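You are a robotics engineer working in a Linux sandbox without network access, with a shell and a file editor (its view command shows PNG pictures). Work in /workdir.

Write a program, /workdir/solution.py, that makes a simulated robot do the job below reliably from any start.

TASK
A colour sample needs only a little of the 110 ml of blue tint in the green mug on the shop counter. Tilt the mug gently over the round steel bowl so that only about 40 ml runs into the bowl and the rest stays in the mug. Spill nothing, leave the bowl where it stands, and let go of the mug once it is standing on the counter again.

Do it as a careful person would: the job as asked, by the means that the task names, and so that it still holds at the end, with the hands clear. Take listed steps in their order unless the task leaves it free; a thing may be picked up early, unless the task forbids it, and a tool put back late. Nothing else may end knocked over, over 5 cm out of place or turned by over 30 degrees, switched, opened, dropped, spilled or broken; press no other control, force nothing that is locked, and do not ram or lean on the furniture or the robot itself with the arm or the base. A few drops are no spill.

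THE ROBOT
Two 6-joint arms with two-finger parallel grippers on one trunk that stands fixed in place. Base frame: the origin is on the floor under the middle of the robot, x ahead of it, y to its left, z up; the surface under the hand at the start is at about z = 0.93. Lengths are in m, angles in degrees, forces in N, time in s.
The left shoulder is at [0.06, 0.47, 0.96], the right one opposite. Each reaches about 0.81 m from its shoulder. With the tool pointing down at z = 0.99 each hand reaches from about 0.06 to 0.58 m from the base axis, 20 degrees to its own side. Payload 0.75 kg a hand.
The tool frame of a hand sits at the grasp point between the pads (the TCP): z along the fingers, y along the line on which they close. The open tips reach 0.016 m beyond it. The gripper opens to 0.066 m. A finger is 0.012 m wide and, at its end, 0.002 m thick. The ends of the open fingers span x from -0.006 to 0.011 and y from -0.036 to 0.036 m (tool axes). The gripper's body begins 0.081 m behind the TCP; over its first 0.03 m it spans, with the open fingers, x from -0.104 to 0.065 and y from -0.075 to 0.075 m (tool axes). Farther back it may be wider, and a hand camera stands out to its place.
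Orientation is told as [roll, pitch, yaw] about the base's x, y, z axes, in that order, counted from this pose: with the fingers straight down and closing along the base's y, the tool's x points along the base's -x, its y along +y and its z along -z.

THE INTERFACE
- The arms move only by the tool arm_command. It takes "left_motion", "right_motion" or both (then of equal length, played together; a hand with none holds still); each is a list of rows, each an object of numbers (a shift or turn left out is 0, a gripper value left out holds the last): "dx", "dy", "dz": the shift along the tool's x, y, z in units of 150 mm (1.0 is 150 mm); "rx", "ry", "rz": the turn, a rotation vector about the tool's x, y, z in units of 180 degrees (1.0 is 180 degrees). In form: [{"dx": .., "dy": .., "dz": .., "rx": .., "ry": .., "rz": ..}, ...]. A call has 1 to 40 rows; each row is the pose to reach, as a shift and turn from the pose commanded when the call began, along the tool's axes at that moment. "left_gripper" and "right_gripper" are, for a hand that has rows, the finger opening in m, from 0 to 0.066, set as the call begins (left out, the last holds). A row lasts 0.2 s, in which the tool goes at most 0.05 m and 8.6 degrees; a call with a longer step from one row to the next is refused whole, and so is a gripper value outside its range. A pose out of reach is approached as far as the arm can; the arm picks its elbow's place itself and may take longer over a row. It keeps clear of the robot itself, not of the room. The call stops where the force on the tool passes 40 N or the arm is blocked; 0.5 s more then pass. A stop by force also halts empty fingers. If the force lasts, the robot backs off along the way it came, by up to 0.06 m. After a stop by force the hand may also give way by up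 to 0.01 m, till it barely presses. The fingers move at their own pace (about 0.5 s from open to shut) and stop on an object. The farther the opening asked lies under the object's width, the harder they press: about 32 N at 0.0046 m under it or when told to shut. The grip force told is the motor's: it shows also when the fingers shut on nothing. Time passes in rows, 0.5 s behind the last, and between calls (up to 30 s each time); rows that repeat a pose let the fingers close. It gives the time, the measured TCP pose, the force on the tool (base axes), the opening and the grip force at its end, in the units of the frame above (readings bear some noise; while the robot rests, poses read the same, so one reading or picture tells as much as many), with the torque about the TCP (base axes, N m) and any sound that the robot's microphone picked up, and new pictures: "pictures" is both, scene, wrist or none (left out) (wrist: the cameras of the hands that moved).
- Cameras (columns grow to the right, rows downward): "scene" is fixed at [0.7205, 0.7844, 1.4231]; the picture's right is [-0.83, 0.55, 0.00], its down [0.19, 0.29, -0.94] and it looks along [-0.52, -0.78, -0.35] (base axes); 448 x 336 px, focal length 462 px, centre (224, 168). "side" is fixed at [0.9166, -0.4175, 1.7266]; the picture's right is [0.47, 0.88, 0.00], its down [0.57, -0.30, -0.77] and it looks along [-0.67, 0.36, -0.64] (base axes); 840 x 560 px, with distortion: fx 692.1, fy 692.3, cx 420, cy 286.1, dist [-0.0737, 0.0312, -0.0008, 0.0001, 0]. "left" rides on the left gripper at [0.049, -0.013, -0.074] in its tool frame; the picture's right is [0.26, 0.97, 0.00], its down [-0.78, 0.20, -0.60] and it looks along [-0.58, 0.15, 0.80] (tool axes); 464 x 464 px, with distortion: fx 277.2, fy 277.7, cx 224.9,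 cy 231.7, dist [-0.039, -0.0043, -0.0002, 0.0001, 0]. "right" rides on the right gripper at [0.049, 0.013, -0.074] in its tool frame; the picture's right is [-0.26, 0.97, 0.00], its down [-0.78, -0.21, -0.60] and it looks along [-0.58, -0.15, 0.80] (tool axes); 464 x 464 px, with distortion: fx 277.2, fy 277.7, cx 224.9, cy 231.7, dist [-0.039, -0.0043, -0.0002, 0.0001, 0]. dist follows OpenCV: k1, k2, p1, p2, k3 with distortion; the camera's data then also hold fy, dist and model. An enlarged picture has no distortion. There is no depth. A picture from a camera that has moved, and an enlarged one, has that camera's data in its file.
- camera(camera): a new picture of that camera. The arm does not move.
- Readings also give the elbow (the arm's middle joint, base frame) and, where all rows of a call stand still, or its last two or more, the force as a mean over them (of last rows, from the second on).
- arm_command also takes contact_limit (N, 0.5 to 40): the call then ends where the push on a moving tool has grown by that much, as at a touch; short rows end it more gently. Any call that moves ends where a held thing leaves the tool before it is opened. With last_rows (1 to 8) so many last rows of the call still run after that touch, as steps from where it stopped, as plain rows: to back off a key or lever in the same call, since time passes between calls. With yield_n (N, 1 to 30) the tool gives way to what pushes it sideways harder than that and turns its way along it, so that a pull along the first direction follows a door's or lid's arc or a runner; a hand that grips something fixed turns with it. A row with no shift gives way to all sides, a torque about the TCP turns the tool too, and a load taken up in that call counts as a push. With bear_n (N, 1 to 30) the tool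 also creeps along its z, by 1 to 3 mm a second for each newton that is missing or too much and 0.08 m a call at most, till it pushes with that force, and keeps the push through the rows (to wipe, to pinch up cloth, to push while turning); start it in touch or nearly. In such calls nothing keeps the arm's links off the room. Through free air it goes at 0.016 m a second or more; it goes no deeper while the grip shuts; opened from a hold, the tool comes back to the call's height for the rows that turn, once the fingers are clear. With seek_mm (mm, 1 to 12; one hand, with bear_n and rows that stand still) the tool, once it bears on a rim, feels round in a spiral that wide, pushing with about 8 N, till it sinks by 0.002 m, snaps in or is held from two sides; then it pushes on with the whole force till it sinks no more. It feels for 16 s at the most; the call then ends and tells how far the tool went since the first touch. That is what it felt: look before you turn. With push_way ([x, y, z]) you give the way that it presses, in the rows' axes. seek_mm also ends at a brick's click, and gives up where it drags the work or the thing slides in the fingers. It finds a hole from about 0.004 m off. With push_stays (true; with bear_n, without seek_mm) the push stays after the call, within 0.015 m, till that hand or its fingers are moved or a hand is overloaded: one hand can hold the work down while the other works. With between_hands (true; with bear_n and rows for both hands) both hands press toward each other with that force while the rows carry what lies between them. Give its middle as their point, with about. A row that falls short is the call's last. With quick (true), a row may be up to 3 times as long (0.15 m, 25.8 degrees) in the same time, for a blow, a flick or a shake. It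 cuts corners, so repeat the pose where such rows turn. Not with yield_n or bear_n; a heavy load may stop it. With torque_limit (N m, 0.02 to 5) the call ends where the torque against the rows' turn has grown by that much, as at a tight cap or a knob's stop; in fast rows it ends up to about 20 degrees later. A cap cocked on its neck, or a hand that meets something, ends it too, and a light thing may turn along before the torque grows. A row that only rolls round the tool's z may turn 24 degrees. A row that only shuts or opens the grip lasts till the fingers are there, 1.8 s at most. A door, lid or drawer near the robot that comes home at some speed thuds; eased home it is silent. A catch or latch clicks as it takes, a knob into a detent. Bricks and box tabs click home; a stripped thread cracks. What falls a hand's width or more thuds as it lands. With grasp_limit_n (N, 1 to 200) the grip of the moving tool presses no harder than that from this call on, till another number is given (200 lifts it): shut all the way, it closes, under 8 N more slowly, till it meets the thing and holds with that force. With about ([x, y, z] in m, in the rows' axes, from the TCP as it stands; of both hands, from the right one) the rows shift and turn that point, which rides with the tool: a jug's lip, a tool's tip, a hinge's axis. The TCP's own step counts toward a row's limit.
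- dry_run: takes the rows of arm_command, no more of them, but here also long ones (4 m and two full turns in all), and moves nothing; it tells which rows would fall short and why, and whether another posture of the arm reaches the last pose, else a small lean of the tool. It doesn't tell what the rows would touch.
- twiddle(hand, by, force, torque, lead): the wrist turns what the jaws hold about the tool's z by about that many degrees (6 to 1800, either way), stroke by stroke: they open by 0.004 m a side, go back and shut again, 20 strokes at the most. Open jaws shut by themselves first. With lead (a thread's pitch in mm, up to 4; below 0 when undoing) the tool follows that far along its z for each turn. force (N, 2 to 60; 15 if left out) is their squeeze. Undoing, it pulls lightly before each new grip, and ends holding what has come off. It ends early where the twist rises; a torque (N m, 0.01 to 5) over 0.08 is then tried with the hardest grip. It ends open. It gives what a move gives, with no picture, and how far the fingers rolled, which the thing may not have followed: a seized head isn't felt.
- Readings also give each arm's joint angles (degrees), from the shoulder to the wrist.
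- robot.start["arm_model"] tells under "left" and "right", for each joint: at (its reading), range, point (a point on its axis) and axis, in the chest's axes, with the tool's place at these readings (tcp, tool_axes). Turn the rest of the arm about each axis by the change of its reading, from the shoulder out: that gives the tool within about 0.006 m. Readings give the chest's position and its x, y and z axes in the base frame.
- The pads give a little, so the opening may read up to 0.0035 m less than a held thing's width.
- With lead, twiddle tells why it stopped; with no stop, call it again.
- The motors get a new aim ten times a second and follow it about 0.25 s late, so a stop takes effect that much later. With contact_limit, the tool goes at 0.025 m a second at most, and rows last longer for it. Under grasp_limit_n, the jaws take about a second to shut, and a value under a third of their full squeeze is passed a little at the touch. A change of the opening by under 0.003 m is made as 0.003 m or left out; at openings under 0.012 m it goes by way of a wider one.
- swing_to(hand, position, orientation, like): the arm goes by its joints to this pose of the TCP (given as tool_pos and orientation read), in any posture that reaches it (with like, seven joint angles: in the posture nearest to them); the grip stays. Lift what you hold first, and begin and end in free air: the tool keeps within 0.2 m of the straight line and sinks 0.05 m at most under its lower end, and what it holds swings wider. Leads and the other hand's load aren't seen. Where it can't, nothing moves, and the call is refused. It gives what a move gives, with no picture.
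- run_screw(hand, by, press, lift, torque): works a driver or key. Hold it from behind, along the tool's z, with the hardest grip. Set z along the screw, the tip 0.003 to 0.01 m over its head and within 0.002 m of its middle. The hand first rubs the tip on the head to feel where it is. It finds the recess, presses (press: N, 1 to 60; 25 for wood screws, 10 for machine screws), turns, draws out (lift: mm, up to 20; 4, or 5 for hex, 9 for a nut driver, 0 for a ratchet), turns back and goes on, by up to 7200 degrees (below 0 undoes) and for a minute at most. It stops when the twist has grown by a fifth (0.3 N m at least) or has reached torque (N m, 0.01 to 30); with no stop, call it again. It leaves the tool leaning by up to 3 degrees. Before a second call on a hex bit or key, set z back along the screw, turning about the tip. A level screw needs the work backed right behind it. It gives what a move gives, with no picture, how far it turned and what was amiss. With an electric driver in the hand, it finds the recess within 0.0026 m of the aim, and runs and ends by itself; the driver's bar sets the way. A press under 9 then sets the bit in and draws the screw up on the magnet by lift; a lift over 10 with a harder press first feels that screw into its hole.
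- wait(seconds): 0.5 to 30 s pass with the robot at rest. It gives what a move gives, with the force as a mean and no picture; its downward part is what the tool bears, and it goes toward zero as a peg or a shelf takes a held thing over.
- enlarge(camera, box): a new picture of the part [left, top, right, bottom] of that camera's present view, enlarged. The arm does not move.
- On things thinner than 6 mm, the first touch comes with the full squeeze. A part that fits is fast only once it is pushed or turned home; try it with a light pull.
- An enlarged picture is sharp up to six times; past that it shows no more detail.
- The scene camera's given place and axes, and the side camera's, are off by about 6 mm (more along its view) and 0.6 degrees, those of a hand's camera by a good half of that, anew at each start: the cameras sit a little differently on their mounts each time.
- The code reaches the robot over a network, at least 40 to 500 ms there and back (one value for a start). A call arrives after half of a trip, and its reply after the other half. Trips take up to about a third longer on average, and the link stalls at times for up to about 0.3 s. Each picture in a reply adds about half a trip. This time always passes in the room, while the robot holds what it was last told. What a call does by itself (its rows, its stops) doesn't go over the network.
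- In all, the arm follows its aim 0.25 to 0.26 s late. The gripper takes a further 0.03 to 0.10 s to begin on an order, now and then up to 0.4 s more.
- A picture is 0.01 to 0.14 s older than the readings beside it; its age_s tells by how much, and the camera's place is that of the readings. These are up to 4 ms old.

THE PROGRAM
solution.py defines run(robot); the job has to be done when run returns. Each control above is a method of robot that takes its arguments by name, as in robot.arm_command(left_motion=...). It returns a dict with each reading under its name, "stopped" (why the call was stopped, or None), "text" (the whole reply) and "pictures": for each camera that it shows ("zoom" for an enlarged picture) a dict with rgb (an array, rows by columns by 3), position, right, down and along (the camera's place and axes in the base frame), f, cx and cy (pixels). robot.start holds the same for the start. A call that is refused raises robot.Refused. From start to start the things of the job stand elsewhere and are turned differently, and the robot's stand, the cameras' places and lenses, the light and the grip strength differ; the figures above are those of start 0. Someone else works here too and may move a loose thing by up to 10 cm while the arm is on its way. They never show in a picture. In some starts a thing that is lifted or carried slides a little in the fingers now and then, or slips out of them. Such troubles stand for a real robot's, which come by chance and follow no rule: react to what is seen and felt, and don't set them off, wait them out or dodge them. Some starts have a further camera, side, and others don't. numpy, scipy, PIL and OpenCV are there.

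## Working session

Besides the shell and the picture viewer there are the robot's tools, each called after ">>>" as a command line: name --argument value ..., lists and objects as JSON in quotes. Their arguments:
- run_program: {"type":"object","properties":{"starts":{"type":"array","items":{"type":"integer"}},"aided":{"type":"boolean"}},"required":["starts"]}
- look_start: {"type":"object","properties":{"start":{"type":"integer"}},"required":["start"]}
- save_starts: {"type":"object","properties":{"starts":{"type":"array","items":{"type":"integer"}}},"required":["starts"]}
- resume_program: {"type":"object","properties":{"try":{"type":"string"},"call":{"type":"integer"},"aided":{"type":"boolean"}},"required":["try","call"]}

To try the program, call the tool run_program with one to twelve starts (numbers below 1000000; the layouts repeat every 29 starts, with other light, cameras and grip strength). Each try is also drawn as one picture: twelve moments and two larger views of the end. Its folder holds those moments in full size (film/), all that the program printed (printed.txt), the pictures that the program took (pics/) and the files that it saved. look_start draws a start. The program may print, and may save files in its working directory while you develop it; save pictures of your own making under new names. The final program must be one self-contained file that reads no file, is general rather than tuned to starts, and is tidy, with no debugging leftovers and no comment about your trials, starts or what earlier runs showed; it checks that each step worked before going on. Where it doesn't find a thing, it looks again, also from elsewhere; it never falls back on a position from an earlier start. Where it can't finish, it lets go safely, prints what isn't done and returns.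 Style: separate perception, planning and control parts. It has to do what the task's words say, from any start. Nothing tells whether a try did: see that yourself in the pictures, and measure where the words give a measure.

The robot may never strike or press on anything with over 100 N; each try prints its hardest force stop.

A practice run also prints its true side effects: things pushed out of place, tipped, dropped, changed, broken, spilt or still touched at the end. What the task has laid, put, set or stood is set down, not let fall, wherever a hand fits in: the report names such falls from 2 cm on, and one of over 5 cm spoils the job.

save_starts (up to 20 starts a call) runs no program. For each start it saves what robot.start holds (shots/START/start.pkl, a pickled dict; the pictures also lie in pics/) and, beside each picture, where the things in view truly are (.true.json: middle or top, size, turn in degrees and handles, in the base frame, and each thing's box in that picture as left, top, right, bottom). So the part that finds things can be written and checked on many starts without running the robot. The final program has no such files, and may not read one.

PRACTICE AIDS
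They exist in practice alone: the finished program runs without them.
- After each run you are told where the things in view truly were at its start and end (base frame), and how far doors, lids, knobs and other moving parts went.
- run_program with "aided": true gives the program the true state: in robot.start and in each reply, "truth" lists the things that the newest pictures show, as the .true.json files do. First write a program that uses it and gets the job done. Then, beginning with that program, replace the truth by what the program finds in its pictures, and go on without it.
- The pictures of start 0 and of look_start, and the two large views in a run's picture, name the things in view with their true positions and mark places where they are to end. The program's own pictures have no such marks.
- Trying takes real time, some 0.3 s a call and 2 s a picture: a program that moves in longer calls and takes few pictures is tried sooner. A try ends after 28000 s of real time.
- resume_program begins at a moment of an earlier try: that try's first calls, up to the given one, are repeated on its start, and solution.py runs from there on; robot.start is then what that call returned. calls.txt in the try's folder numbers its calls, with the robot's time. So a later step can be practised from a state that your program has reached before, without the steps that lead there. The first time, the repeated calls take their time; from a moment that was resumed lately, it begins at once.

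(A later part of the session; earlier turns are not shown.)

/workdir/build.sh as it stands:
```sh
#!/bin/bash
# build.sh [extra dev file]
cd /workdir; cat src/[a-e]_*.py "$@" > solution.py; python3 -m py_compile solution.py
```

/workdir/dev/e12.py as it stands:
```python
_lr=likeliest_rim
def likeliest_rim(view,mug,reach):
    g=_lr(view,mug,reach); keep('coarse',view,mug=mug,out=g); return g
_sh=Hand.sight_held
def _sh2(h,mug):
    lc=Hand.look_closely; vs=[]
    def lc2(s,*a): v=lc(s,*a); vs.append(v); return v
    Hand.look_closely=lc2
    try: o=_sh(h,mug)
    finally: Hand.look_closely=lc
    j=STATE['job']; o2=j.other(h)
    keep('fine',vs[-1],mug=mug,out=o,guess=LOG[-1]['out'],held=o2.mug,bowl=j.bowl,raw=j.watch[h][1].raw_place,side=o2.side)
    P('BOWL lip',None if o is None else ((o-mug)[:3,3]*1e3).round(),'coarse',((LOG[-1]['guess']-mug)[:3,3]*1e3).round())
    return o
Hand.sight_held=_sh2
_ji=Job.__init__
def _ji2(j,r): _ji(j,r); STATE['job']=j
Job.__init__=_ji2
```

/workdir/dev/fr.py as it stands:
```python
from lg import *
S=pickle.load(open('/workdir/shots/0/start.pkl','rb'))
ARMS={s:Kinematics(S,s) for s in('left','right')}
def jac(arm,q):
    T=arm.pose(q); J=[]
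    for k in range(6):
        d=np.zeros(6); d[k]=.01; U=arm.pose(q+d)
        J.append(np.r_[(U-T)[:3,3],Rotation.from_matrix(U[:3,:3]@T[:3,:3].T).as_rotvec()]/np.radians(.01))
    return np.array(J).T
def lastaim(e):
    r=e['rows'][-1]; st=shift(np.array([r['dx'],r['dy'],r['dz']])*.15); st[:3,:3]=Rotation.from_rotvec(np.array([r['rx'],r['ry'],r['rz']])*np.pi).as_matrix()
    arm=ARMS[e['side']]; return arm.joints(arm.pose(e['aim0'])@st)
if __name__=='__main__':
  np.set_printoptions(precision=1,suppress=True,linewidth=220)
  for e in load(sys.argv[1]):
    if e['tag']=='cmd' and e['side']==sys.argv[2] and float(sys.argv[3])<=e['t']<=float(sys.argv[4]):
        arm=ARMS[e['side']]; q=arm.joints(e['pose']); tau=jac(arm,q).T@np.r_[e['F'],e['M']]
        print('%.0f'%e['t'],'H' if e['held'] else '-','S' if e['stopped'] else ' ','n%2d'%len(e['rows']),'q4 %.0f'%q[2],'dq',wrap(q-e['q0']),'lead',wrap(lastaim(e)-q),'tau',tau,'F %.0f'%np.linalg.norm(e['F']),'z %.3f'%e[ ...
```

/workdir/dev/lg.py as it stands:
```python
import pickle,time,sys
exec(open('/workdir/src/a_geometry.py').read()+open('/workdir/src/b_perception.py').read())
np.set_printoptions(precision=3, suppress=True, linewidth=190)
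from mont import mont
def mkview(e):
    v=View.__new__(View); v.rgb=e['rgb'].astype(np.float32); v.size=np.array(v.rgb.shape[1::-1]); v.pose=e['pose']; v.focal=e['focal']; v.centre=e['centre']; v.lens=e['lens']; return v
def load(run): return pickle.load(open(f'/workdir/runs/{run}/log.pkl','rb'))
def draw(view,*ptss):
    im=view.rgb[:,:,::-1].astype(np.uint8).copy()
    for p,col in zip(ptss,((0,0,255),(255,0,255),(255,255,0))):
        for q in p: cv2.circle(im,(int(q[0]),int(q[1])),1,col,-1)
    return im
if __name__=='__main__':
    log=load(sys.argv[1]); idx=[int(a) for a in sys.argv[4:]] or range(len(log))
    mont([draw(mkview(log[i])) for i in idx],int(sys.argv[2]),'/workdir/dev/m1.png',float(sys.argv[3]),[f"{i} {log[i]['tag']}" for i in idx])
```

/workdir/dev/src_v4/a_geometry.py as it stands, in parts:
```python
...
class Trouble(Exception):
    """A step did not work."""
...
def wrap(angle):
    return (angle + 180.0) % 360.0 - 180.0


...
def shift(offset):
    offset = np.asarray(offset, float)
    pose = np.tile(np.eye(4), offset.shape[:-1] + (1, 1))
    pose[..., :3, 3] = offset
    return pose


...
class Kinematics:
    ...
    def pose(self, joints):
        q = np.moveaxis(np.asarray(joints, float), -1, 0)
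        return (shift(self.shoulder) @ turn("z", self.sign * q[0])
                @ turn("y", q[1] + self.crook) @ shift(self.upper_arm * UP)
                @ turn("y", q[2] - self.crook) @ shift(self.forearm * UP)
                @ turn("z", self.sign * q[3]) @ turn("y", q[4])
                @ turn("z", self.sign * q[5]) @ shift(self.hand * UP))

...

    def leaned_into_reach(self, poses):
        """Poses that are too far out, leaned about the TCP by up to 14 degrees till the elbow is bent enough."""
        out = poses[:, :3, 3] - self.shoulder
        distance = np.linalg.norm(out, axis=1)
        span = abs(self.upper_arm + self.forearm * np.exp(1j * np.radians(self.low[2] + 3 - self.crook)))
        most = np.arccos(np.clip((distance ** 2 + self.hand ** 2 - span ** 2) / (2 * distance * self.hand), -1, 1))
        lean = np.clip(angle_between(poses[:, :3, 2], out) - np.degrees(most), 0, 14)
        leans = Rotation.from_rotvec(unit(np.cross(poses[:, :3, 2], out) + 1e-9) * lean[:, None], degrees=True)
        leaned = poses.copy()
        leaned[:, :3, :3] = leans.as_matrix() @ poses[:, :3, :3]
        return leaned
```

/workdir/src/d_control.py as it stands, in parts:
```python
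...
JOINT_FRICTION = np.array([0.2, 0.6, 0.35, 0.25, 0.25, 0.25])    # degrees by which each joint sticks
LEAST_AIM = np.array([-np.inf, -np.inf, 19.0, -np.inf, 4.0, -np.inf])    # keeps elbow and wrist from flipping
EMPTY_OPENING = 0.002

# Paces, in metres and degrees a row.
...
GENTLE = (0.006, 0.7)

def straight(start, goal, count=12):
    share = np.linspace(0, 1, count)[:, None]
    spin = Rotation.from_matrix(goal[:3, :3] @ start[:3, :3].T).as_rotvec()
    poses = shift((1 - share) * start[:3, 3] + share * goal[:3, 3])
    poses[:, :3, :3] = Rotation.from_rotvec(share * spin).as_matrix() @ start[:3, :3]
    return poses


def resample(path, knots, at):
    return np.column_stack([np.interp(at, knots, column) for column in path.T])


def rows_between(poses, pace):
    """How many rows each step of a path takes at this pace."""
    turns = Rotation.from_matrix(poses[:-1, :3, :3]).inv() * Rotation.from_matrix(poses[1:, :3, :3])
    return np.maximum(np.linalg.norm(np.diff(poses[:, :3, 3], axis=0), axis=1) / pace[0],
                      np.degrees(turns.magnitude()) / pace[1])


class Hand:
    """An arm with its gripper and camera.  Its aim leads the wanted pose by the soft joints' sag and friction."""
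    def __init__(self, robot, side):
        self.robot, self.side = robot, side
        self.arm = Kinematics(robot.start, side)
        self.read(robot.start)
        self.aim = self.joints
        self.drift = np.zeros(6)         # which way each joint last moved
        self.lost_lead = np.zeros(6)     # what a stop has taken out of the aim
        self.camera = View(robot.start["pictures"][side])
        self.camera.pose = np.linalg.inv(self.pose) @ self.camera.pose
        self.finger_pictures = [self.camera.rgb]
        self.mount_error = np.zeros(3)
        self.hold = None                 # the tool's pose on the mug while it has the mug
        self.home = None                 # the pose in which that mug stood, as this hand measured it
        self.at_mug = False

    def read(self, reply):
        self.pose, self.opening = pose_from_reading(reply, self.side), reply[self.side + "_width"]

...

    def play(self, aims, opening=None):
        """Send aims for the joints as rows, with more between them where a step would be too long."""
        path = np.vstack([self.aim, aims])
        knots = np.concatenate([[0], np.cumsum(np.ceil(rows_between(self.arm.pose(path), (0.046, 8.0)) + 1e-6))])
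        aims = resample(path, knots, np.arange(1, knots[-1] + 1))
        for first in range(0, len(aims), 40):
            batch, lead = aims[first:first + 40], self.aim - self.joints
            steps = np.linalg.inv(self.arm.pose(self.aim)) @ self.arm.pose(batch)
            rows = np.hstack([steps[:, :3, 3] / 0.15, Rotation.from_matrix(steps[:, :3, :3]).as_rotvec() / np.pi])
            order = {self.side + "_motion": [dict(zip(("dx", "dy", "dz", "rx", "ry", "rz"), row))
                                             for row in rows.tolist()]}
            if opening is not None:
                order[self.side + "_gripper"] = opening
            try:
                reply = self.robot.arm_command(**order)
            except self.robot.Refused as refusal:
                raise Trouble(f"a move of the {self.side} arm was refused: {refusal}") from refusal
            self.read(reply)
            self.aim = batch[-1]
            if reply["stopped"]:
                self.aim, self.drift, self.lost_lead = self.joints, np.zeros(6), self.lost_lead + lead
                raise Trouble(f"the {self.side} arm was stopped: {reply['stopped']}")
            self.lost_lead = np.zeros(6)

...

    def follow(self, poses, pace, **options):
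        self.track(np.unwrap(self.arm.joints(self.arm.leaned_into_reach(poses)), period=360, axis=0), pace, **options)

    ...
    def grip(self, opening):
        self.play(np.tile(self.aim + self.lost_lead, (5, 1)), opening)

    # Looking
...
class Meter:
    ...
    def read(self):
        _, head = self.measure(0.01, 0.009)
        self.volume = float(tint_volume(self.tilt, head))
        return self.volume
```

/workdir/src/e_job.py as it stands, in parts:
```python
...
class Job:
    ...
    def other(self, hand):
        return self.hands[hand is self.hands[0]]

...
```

```bash
cd /workdir; python3 - <<'E'
p='src/d_control.py'; s=open(p).read()
a=s.index('    def play(self'); b=s.index('    def follow(self')
s=s[:a]+'''    def play(self, aims, opening):
        """Send aims for the joints as rows, with more between them where a step would be too long.

        Returns why the arm was stopped, or None.
        """
        path = np.vstack([self.aim, aims])
        knots = np.concatenate([[0], np.cumsum(np.ceil(rows_between(self.arm.pose(path), (0.046, 8.0)) + 1e-6))])
        aims = resample(path, knots, np.arange(1, knots[-1] + 1))
        for first in range(0, len(aims), 40):
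            batch = aims[first:first + 40]
            steps = np.linalg.inv(self.arm.pose(self.aim)) @ self.arm.pose(batch)
            rows = np.hstack([steps[:, :3, 3] / 0.15, Rotation.from_matrix(steps[:, :3, :3]).as_rotvec() / np.pi])
            order = {self.side + "_motion": [dict(zip(("dx", "dy", "dz", "rx", "ry", "rz"), row))
                                             for row in rows.tolist()]}
            if opening is not None:
                order[self.side + "_gripper"] = opening
            try:
                reply = self.robot.arm_command(**order)
            except self.robot.Refused as refusal:
                raise Trouble(f"a move of the {self.side} arm was refused: {refusal}") from refusal
            self.read(reply)
            self.aim = batch[-1]
            if reply["stopped"]:
                return reply["stopped"]
        return None

    def glide(self, path, pace, opening=None, unload=False, sinking=0):
        """Follow a short path of joint angles with a soft start and end, and a fresh measure of the sag.

        With `unload` the lead fades, so that the counter takes over the weight.  With `sinking` 1 or -1,
        shoulder and elbow both bear down or up against their friction.
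        """
        knots = self.row_count(path, pace)
        count = int(knots[-1]) + (12 if unload else 4)
        speed = np.minimum(np.minimum(np.arange(1, count + 1), np.arange(count, 0, -1)), 3)
        share = np.concatenate([[0], np.cumsum(speed) / speed.sum()])
        wanted = resample(path, knots, share * knots[-1])
        wanted += (self.joints - wanted[0]) * (1 - share[:, None])
        sag = self.aim - self.joints - JOINT_FRICTION * self.drift + self.lost_sag
        aims = []
        for before, joints, done in zip(wanted, wanted[1:], share[1:]):
            self.drift = np.clip(self.drift + (joints - before) / 0.15, -1, 1)
            if sinking:
                self.drift[1:3] = 2 * sinking
            aims.append(joints + sag * (1 - done * unload) + JOINT_FRICTION * self.drift)
        stop = self.play(np.maximum(aims, LEAST_AIM), opening)
        self.lost_sag = np.zeros(6)
        if stop:
            self.aim, self.drift, self.lost_sag = self.joints, np.zeros(6), sag
            raise Stopped(f"the {self.side} arm was stopped: {stop}")
        if rows_between(np.array([self.pose, self.arm.pose(path[-1])]), (0.08, 25.0))[0] > 1:
            raise Trouble(f"the {self.side} arm did not follow")

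    def inch(self, path, pace, opening):
        """Go on along a path by rising and sinking in turn, so that shoulder and elbow never pull against each other."""
        path = path[np.abs(path[:-1] - self.joints).max(axis=1).argmin():]
        count = int(np.abs(np.diff(path[:, 2])).sum() / 4) + 1
        for goal in resample(path, np.linspace(0, count, len(path)), np.arange(1, count + 1)):
            peak = self.arm.peak_between(self.joints, goal)
            self.glide(np.array([self.joints, peak]), pace, opening, sinking=-1)
            self.glide(np.array([self.joints, goal]), pace, opening, sinking=1)

    def row_count(self, path, pace):
        return np.concatenate([[0], np.cumsum(rows_between(self.arm.pose(path), pace) + 1e-6)])

    def track(self, path, pace, opening=None, longest=16, unload=False):
        """Follow a path of joint angles in pieces.  A stretched arm whose friction has once stopped it inches on."""
        knots, load = self.row_count(path, pace), self.hold is not None
        ends = np.linspace(0, knots[-1], int(knots[-1] / longest) + 2)
        for begin, end in zip(ends, ends[1:]):
            piece = resample(path, knots, np.linspace(begin, end, 40))
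            stretched = piece[:, 2].min() < STRETCHED_ELBOW and not unload
            if not (stretched and load in self.stiff_loads):
                try:
                    self.glide(piece, pace, opening, unload)
                    continue
                except Stopped:
                    if not stretched or self.opening < EMPTY_OPENING:
                        raise
                    self.stiff_loads.add(load)
            self.inch(piece, pace, opening)

'''+s[b:]
s=s.replace('''        self.play(np.tile(self.aim + self.lost_lead, (5, 1)), opening)
''','''        self.glide(np.array([self.joints] * 2), GENTLE, opening)
''')
s=s.replace('''        self.lost_lead = np.zeros(6)     # what a stop has taken out of the aim
''','''        self.lost_sag = np.zeros(6)      # what a stop has taken out of the aim
        self.stiff_loads = set()         # whether friction has stopped it with the mug (True) or without (False)
''')
s=s.replace('''EMPTY_OPENING = 0.002
''','''STRETCHED_ELBOW = 62.0        # under which the joints' friction may read as a collision
EMPTY_OPENING = 0.002
''')
s=s.replace('''def straight(start''','''class Stopped(Trouble):
    """The robot has ended a move early."""


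def straight(start''')
open(p,'w').write(s)
p='src/a_geometry.py'; s=open(p).read()
s=s.replace('''    def leaned_into_reach(self''','''    def peak_between(self, start, goal):
        """Joints halfway, but with shoulder and elbow each raised to the higher end."""
        middle = (start + goal) / 2
        raised = np.concatenate([middle[:1], np.minimum(start, goal)[1:3] - 0.3, middle[3:]])
        wrists = self.pose([middle, raised]) @ [0, 0, -self.hand, 1]
        return middle + wrap(self.joints(shift((wrists[1] - wrists[0])[:3]) @ self.pose(middle)) - middle)

    def leaned_into_reach(self''')
open(p,'w').write(s)
E
./build.sh dev/trace.py dev/e12.py
```

```text
(no output)
```

>>> run_program --starts '[123]' --aided true

```text
start 123: the program ran to its end; ended at 206 s after 143 calls; force stops 0; side effects: none; picture: runs/023_start123/film.png
truly, at the start (base frame, m): mug middle [0.512, 0.189, 0.977], turned 84.0 degrees; cleaner bowl middle [0.436, -0.102, 0.965], turned -34.0 degrees; coat button middle [0.66, -0.49, 0.937], turned 0.0 degrees; coat button middle [0.66, -0.53, 0.937], turned 0.0 degrees; ribbon reel middle [0.675, 0.516, 0.944], turned 0.0 degrees; coat button middle [0.66, -0.57, 0.937], turned 0.0 degrees; ribbon reel middle [0.675, 0.401, 0.944], turned 0.0 degrees; button blank middle [0.663, -0.36, 0.937], turned 0.0 degrees; coat button middle [0.66, -0.61, 0.937], turned 0.0 degrees
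truly, at the end (base frame, m): mug middle [0.414, 0.194, 0.977], turned 100.0 degrees; cleaner bowl middle [0.436, -0.102, 0.965], turned -34.0 degrees
truly, parts that move: wool winder crank turns from 0 (shut) to 360 (open) degrees: -0 at the start, -0 to -0 on the way, -0 at the end; wool winder turntable turns from 0 (shut) to 360 (open) degrees: -0 at the start, -0 to -0 on the way, -0 at the end; ribbon meter crank turns from 0 (shut) to 360 (open) degrees: -0 at the start, -0 to -0 on the way, -0 at the end; eyelet press lever turns from 0 (shut) to 55 (open) degrees: -0 at the start, -0 to -0 on the way, -0 at the end; eyelet press ram slides from 0 (shut) to 37 (open) mm: 0 at the start, 0 to 0 on the way, 0 at the end
  24 mug left [0.502 0.173] hdl 88 V 108.3 rest 68.3
  24 plan left score 4.7 az -80 (array([0.412, 0.173]), 90)
  88 mug left [0.406 0.176] hdl 102 V 107.9 rest 67.9
  88 plan left score 7.2 az 60 False
 130 stance lip 125 heading 170 inset 34 [50. 56. 62. 68. 74.]
 157 V 69.9 tilt 72.8 head 4.3
 194 mug left [0.408 0.179] hdl 106 V 67.7 rest 67.9
Done: about 40 ml of 40 ml have been poured.
```

```bash
cd /workdir/dev; sed -i "s/tau=jac(arm,q).T@np.r_\[e\['F'\],e\['M'\]\]/tau=(jac(arm,q).T@np.r_[e['F'],np.cross(-arm.hand*e['pose'][:3,2],e['F'])])[1:3]/; s/wrap(lastaim(e)-q),/wrap(lastaim(e)-q)[1:3],/; s/wrap(q-e\['q0'\]),/wrap(q-e['q0'])[1:3],/" fr.py; python3 fr.py 023_start123 left 120 260 | head -70
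```

```text
120 H   n11 q4 43 dq [-0.1 -0.6] lead [-2.7  0. ] tau [2.8 2.7] F 16 z 1.113
123 H   n11 q4 51 dq [-1.1  8.1] lead [-3.6  0.3] tau [6.7 0.3] F 32 z 1.111
125 H   n 6 q4 51 dq [-1.   0.4] lead [-3.8 -1.1] tau [8.  4.2] F 14 z 1.121
128 H   n 6 q4 50 dq [ 0.2 -0.8] lead [-1.5  0. ] tau [0.6 1. ] F 7 z 1.127
130 H   n 6 q4 53 dq [-0.2  3.1] lead [-1.1  0. ] tau [ 0.5 -0.8] F 10 z 1.112
133 H   n 6 q4 55 dq [-0.2  2.3] lead [-1.7 -0.1] tau [ 2.5 -0.4] F 15 z 1.106
137 H   n 8 q4 58 dq [-0.2  2.6] lead [-3.3  0.3] tau [ 5.7 -0.3] F 28 z 1.099
140 H   n 9 q4 62 dq [-1.1  4.1] lead [-4.   0.3] tau [ 7.6 -0. ] F 33 z 1.097
142 H   n 7 q4 63 dq [-1.1  2.1] lead [-3.9  0.3] tau [7.8 0.6] F 29 z 1.104
144 H   n 7 q4 66 dq [-0.4  2.7] lead [-3.8  0.4] tau [ 7.2 -0.1] F 30 z 1.102
146 H   n 5 q4 68 dq [-0.2  1.9] lead [-3.3 -0.3] tau [ 6.9 -0.1] F 27 z 1.097
148 H   n 5 q4 68 dq [-0.2  0.3] lead [-2.4 -0.3] tau [ 4.3 -0. ] F 17 z 1.101
150 H   n 6 q4 68 dq [-0.1  1. ] lead [-1.9  0.2] tau [ 2.9 -0.6] F 15 z 1.101
152 H   n 5 q4 70 dq [-0.2  1.5] lead [-1.6  0.1] tau [ 1.6 -0.8] F 11 z 1.099
154 H   n 4 q4 70 dq [-0.1  0.5] lead [-1.2  0.2] tau [-0.3 -0.8] F 5 z 1.099
155 H   n 4 q4 70 dq [-0.1  0.5] lead [-0.8 -0.4] tau [-1.1 -0.7] F 2 z 1.099
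157 H   n 4 q4 70 dq [0.2 0.3] lead [-0.7 -0.2] tau [-0.8  0.5] F 6 z 1.095
161 H   n16 q4 51 dq [  2.9 -18.9] lead [-0.7 -1. ] tau [-0.7  2.9] F 32 z 1.107
164 H   n12 q4 42 dq [ 1.  -8.7] lead [-3.2 -0.6] tau [6.5 1.7] F 21 z 1.091
168 H   n12 q4 42 dq [-0.9  0.9] lead [-3.4  0.1] tau [6.1 1.9] F 17 z 1.052
171 H   n11 q4 49 dq [-4.7  7.2] lead [-3.4  0.3] tau [6.2 0.4] F 30 z 1.038
174 H   n11 q4 62 dq [-8.3 13.2] lead [-2.8 -0.1] tau [6.4 1.9] F 15 z 1.040
177 H   n11 q4 69 dq [-4.5  7.1] lead [-3.   0.5] tau [6.7 0.1] F 26 z 1.039
178 H   n 5 q4 70 dq [-0.5  1.5] lead [-2.8  0.2] tau [ 5.5 -0.9] F 27 z 1.035
180 H   n 6 q4 72 dq [0. 2.] lead [-1.2  0.5] tau [ 0.7 -0.8] F 8 z 1.024
184 H   n14 q4 74 dq [0.6 2. ] lead [0.5 0.9] tau [-6.3 -5.4] F 19 z 1.009
185 H   n 4 q4 74 dq [0.6 0.2] lead [-0.   0.6] tau [-2.2 -1.9] F 7 z 1.004
188 -   n12 q4 55 dq [  4.2 -18.8] lead [-0.1 -0.4] tau [-2.1  2. ] F 27 z 1.068
190 -   n 4 q4 48 dq [ 1.3 -7.7] lead [ 0.1 -0.6] tau [-1.5  1.9] F 29 z 1.095
194 -   n19 q4 79 dq [-26.2  31.4] lead [-2.   0.4] tau [ 3.1 -1.7] F 20 z 1.132
203 -   n35 q4 88 dq [-39.8   9.1] lead [-0.6  0.3] tau [ 2.2 -1.3] F 14 z 1.249
```

```bash
cd /workdir; cat > dev/e13.py <<'E'
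_hi=Hand.__init__
def _hi2(h,r,s): _hi(h,r,s); h.stiff_loads={True,False}
Hand.__init__=_hi2
E
./build.sh dev/trace.py dev/e12.py dev/e13.py
```

```text
(no output)
```

>>> run_program --starts '[123,137]' --aided true

```text
start 123: the program ran to its end; ended at 314 s after 220 calls; force stops 14, the hardest at 40 N; side effects: mug tipped; mug is still touched; picture: runs/024_start123/film.png
truly, at the start (base frame, m): mug middle [0.512, 0.189, 0.977], turned 84.0 degrees; cleaner bowl middle [0.436, -0.102, 0.965], turned -34.0 degrees; coat button middle [0.66, -0.49, 0.937], turned 0.0 degrees; coat button middle [0.66, -0.53, 0.937], turned 0.0 degrees; ribbon reel middle [0.675, 0.516, 0.944], turned 0.0 degrees; coat button middle [0.66, -0.57, 0.937], turned 0.0 degrees; ribbon reel middle [0.675, 0.401, 0.944], turned 0.0 degrees; button blank middle [0.663, -0.36, 0.937], turned 0.0 degrees; coat button middle [0.66, -0.61, 0.937], turned 0.0 degrees
truly, at the end (base frame, m): mug middle [0.508, -0.1, 1.066], turned -30.0 degrees; cleaner bowl middle [0.436, -0.102, 0.965], turned -34.0 degrees; brass eyelet middle [0.685, -0.024, 0.936], turned 0.0 degrees; leather luggage tag middle [0.67, -0.145, 0.931], turned 90.0 degrees; eyelet dish middle [0.685, 0.0, 0.941], turned 90.0 degrees; brass eyelet middle [0.685, 0.022, 0.936], turned 0.0 degrees; wool cone middle [0.675, 0.141, 0.99], turned 0.0 degrees; button blank middle [0.663, -0.3, 0.937], turned 0.0 degrees; leather disc middle [0.706, -0.3, 0.935], turned 0.0 degrees; blank dish middle [0.685, -0.325, 0.941], turned 90.0 degrees; button blank middle [0.663, -0.36, 0.937], turned 0.0 degrees; wool cone middle [0.675, 0.256, 0.99], turned 0.0 degrees; leather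 disc middle [0.706, -0.36, 0.935], turned 0.0 degrees; wool winder crank middle [0.835, 0.11, 0.985], turned to -0.0 degrees (shut 0.0, open 360.0); eyelet press lever middle [0.882, -0.1, 1.247], turned to -0.0 degrees (shut 0.0, open 55.0); eyelet press ram middle [0.92, -0.1, 1.069], slid to 0.0 (shut 0.0, open 0.037)
truly, parts that move: wool winder crank turns from 0 (shut) to 360 (open) degrees: -0 at the start, -0 to -0 on the way, -0 at the end; wool winder turntable turns from 0 (shut) to 360 (open) degrees: -0 at the start, -0 to -0 on the way, -0 at the end; ribbon meter crank turns from 0 (shut) to 360 (open) degrees: -0 at the start, -0 to -0 on the way, -0 at the end; eyelet press lever turns from 0 (shut) to 55 (open) degrees: -0 at the start, -0 to -0 on the way, -0 at the end; eyelet press ram slides from 0 (shut) to 37 (open) mm: 0 at the start, 0 to 0 on the way, 0 at the end
  43 mug left [0.501 0.173] hdl 88 V 108.1 rest 68.1
  43 plan left score 4.7 az -80 (array([0.411, 0.173]), 90)
 181 mug left [0.404 0.177] hdl 100 V 108.0 rest 68.0
 181 plan left score 7.2 az 60 False
 282 stance lip 125 heading 160 inset 30 [50. 56. 62. 68. 74.]
Beginning anew: the left arm was stopped: stopped in row 2 (left hand): the force on the tool passed its limit at 40 N (the readin
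While freeing the hand, the left arm was stopped: stopped in row 6 (left hand): the force on the tool passed its limit at 40 N (th
While freeing the hand, the left arm was stopped: stopped in row 4 (left hand): the force on the tool passed its limit at 40 N (th
While freeing the hand, the left arm was stopped: stopped in row 4 (left hand): the force on the tool passed its limit at 40 N (th
While freeing the hand, the left arm was stopped: stopped in row 5 (left hand): the force on the tool passed its limit at 40 N (th
While freeing the hand, the left arm was stopped: stopped in row 4 (left hand): the force on the tool passed its limit at 40 N (th
While freeing the hand, the left arm was stopped: stopped in row 5 (left hand): the force on the tool passed its limit at 40 N (th
While freeing the hand, the left arm was stopped: stopped in row 5 (left hand): the force on the tool passed its limit at 40 N (th
While freeing the hand, the left arm was stopped: stopped in row 4 (left hand): the force on the tool passed its limit at 40 N (th
While freeing the hand, the left arm was stopped: stopped in row 4 (left hand): the force on the tool passed its limit at 40 N (th
While freeing the hand, the left arm was stopped: stopped in row 4 (left hand): the force on the tool passed its limit at 40 N (th
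While freeing the hand, the left arm was stopped: stopped in row 4 (left hand): the force on the tool passed its limit at 40 N (th
While freeing the hand, the left arm was stopped: stopped in row 4 (left hand): the force on the tool passed its limit at 40 N (th
The left hand could not be freed from the mug.
Not done: about 0 ml of 40 ml have been poured.

start 137: the program ran to its end; ended at 2397 s after 1543 calls; force stops 0; side effects: none; picture: runs/024_start137/film.png
truly, at the start (base frame, m): mug middle [0.495, 0.131, 0.977], turned -172.0 degrees; cleaner bowl middle [0.464, -0.108, 0.965], turned 130.0 degrees; ribbon reel middle [0.632, 0.46, 0.944], turned 0.0 degrees; wool cone middle [0.632, 0.315, 0.99], turned 0.0 degrees; ribbon reel middle [0.632, 0.575, 0.944], turned 0.0 degrees; coat button middle [0.66, -0.49, 0.937], turned 0.0 degrees; coat button middle [0.66, -0.53, 0.937], turned 0.0 degrees; coat button middle [0.66, -0.57, 0.937], turned 0.0 degrees; button blank middle [0.663, -0.36, 0.937], turned 0.0 degrees; coat button middle [0.66, -0.61, 0.937], turned 0.0 degrees
truly, at the end (base frame, m): mug middle [0.403, 0.017, 0.977], turned 180.0 degrees; cleaner bowl middle [0.464, -0.108, 0.965], turned 130.0 degrees
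truly, parts that move: wool winder crank turns from 0 (shut) to 360 (open) degrees: -0 at the start, -0 to -0 on the way, -0 at the end; wool winder turntable turns from 0 (shut) to 360 (open) degrees: -0 at the start, -0 to -0 on the way, -0 at the end; ribbon meter crank turns from 0 (shut) to 360 (open) degrees: -0 at the start, -0 to -0 on the way, -0 at the end; eyelet press lever turns from 0 (shut) to 55 (open) degrees: -0 at the start, -0 to -0 on the way, -0 at the end; eyelet press ram slides from 0 (shut) to 37 (open) mm: 0 at the start, 0 to 0 on the way, 0 at the end; eyelet press punch slides from 0 (shut) to 10 (open) mm: -0 at the start, -0 to -0 on the way, -0 at the end
  49 mug left [0.516 0.132] hdl -172 V 109.4 rest 69.4
  49 plan left score 4.9 az -110 (array([0.422, 0.016]), -170)
 236 mug left [0.424 0.016] hdl -164 V 108.2 rest 68.2
 300 mug right [0.421 0.024] hdl -166 V 109.1 rest 69.1
 300 plan right score 4.0 az 110 False
Beginning anew: the fingers did not get round the mug's wall.
 430 mug left [0.424 0.017] hdl -164 V 108.2 rest 68.2
 491 mug right [0.421 0.024] hdl -166 V 109.3 rest 69.3
 491 plan right score 4.0 az 110 False
Beginning anew: the fingers did not get round the mug's wall.
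 619 mug left [0.424 0.016] hdl -164 V 108.6 rest 68.6
 678 mug right [0.421 0.024] hdl -166 V 109.2 rest 69.2
 678 plan right score 4.0 az 110 False
Beginning anew: the fingers did not get round the mug's wall.
 805 mug left [0.424 0.016] hdl -164 V 108.4 rest 68.4
 863 mug right [0.421 0.024] hdl -166 V 109.0 rest 69.0
 863 plan right score 4.1 az 110 False
Beginning anew: the fingers did not get round the mug's wall.
 995 mug left [0.424 0.016] hdl -164 V 108.8 rest 68.8
1036 mug right [0.421 0.024] hdl -166 V 109.1 rest 69.1
1039 plan right score 4.1 az 110 False
Beginning anew: the fingers did not get round the mug's wall.
1164 mug left [0.424 0.016] hdl -164 V 108.3 rest 68.3
1225 mug right [0.421 0.024] hdl -166 V 109.2 rest 69.2
1225 plan right score 4.1 az 110 False
Beginning anew: the mug could not be brought over the bowl.
1456 mug left [0.434 0.02 ] hdl -176 V 108.1 rest 68.1
1456 plan left score 12.1 az -120 (array([0.422, 0.016]), 180)
1574 mug left [0.424 0.014] hdl 180 V 108.3 rest 68.3
1639 mug right [0.421 0.022] hdl -180 V 109.3 rest 69.3
1639 plan right score 4.3 az 110 False
Beginning anew: the fingers did not get round the mug's wall.
1772 mug left [0.424 0.014] hdl 180 V 108.5 rest 68.5
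1831 mug right [0.421 0.022] hdl -180 V 109.2 rest 69.2
1833 plan right score 4.4 az 110 False
Beginning anew: the mug could not be brought over the bowl.
2083 mug left [0.436 0.02 ] hdl 160 V 108.5 rest 68.5
2083 plan left score 11.8 az -100 (array([0.422, 0.016]), 170)
2228 mug left [0.423 0.013] hdl 178 V 108.6 rest 68.6
2287 mug right [0.42  0.021] hdl -180 V 108.9 rest 68.9
2287 plan right score 5.2 az 110 False
Beginning anew: the fingers did not get round the mug's wall.
Not done: about 0 ml of 40 ml have been poured.
```

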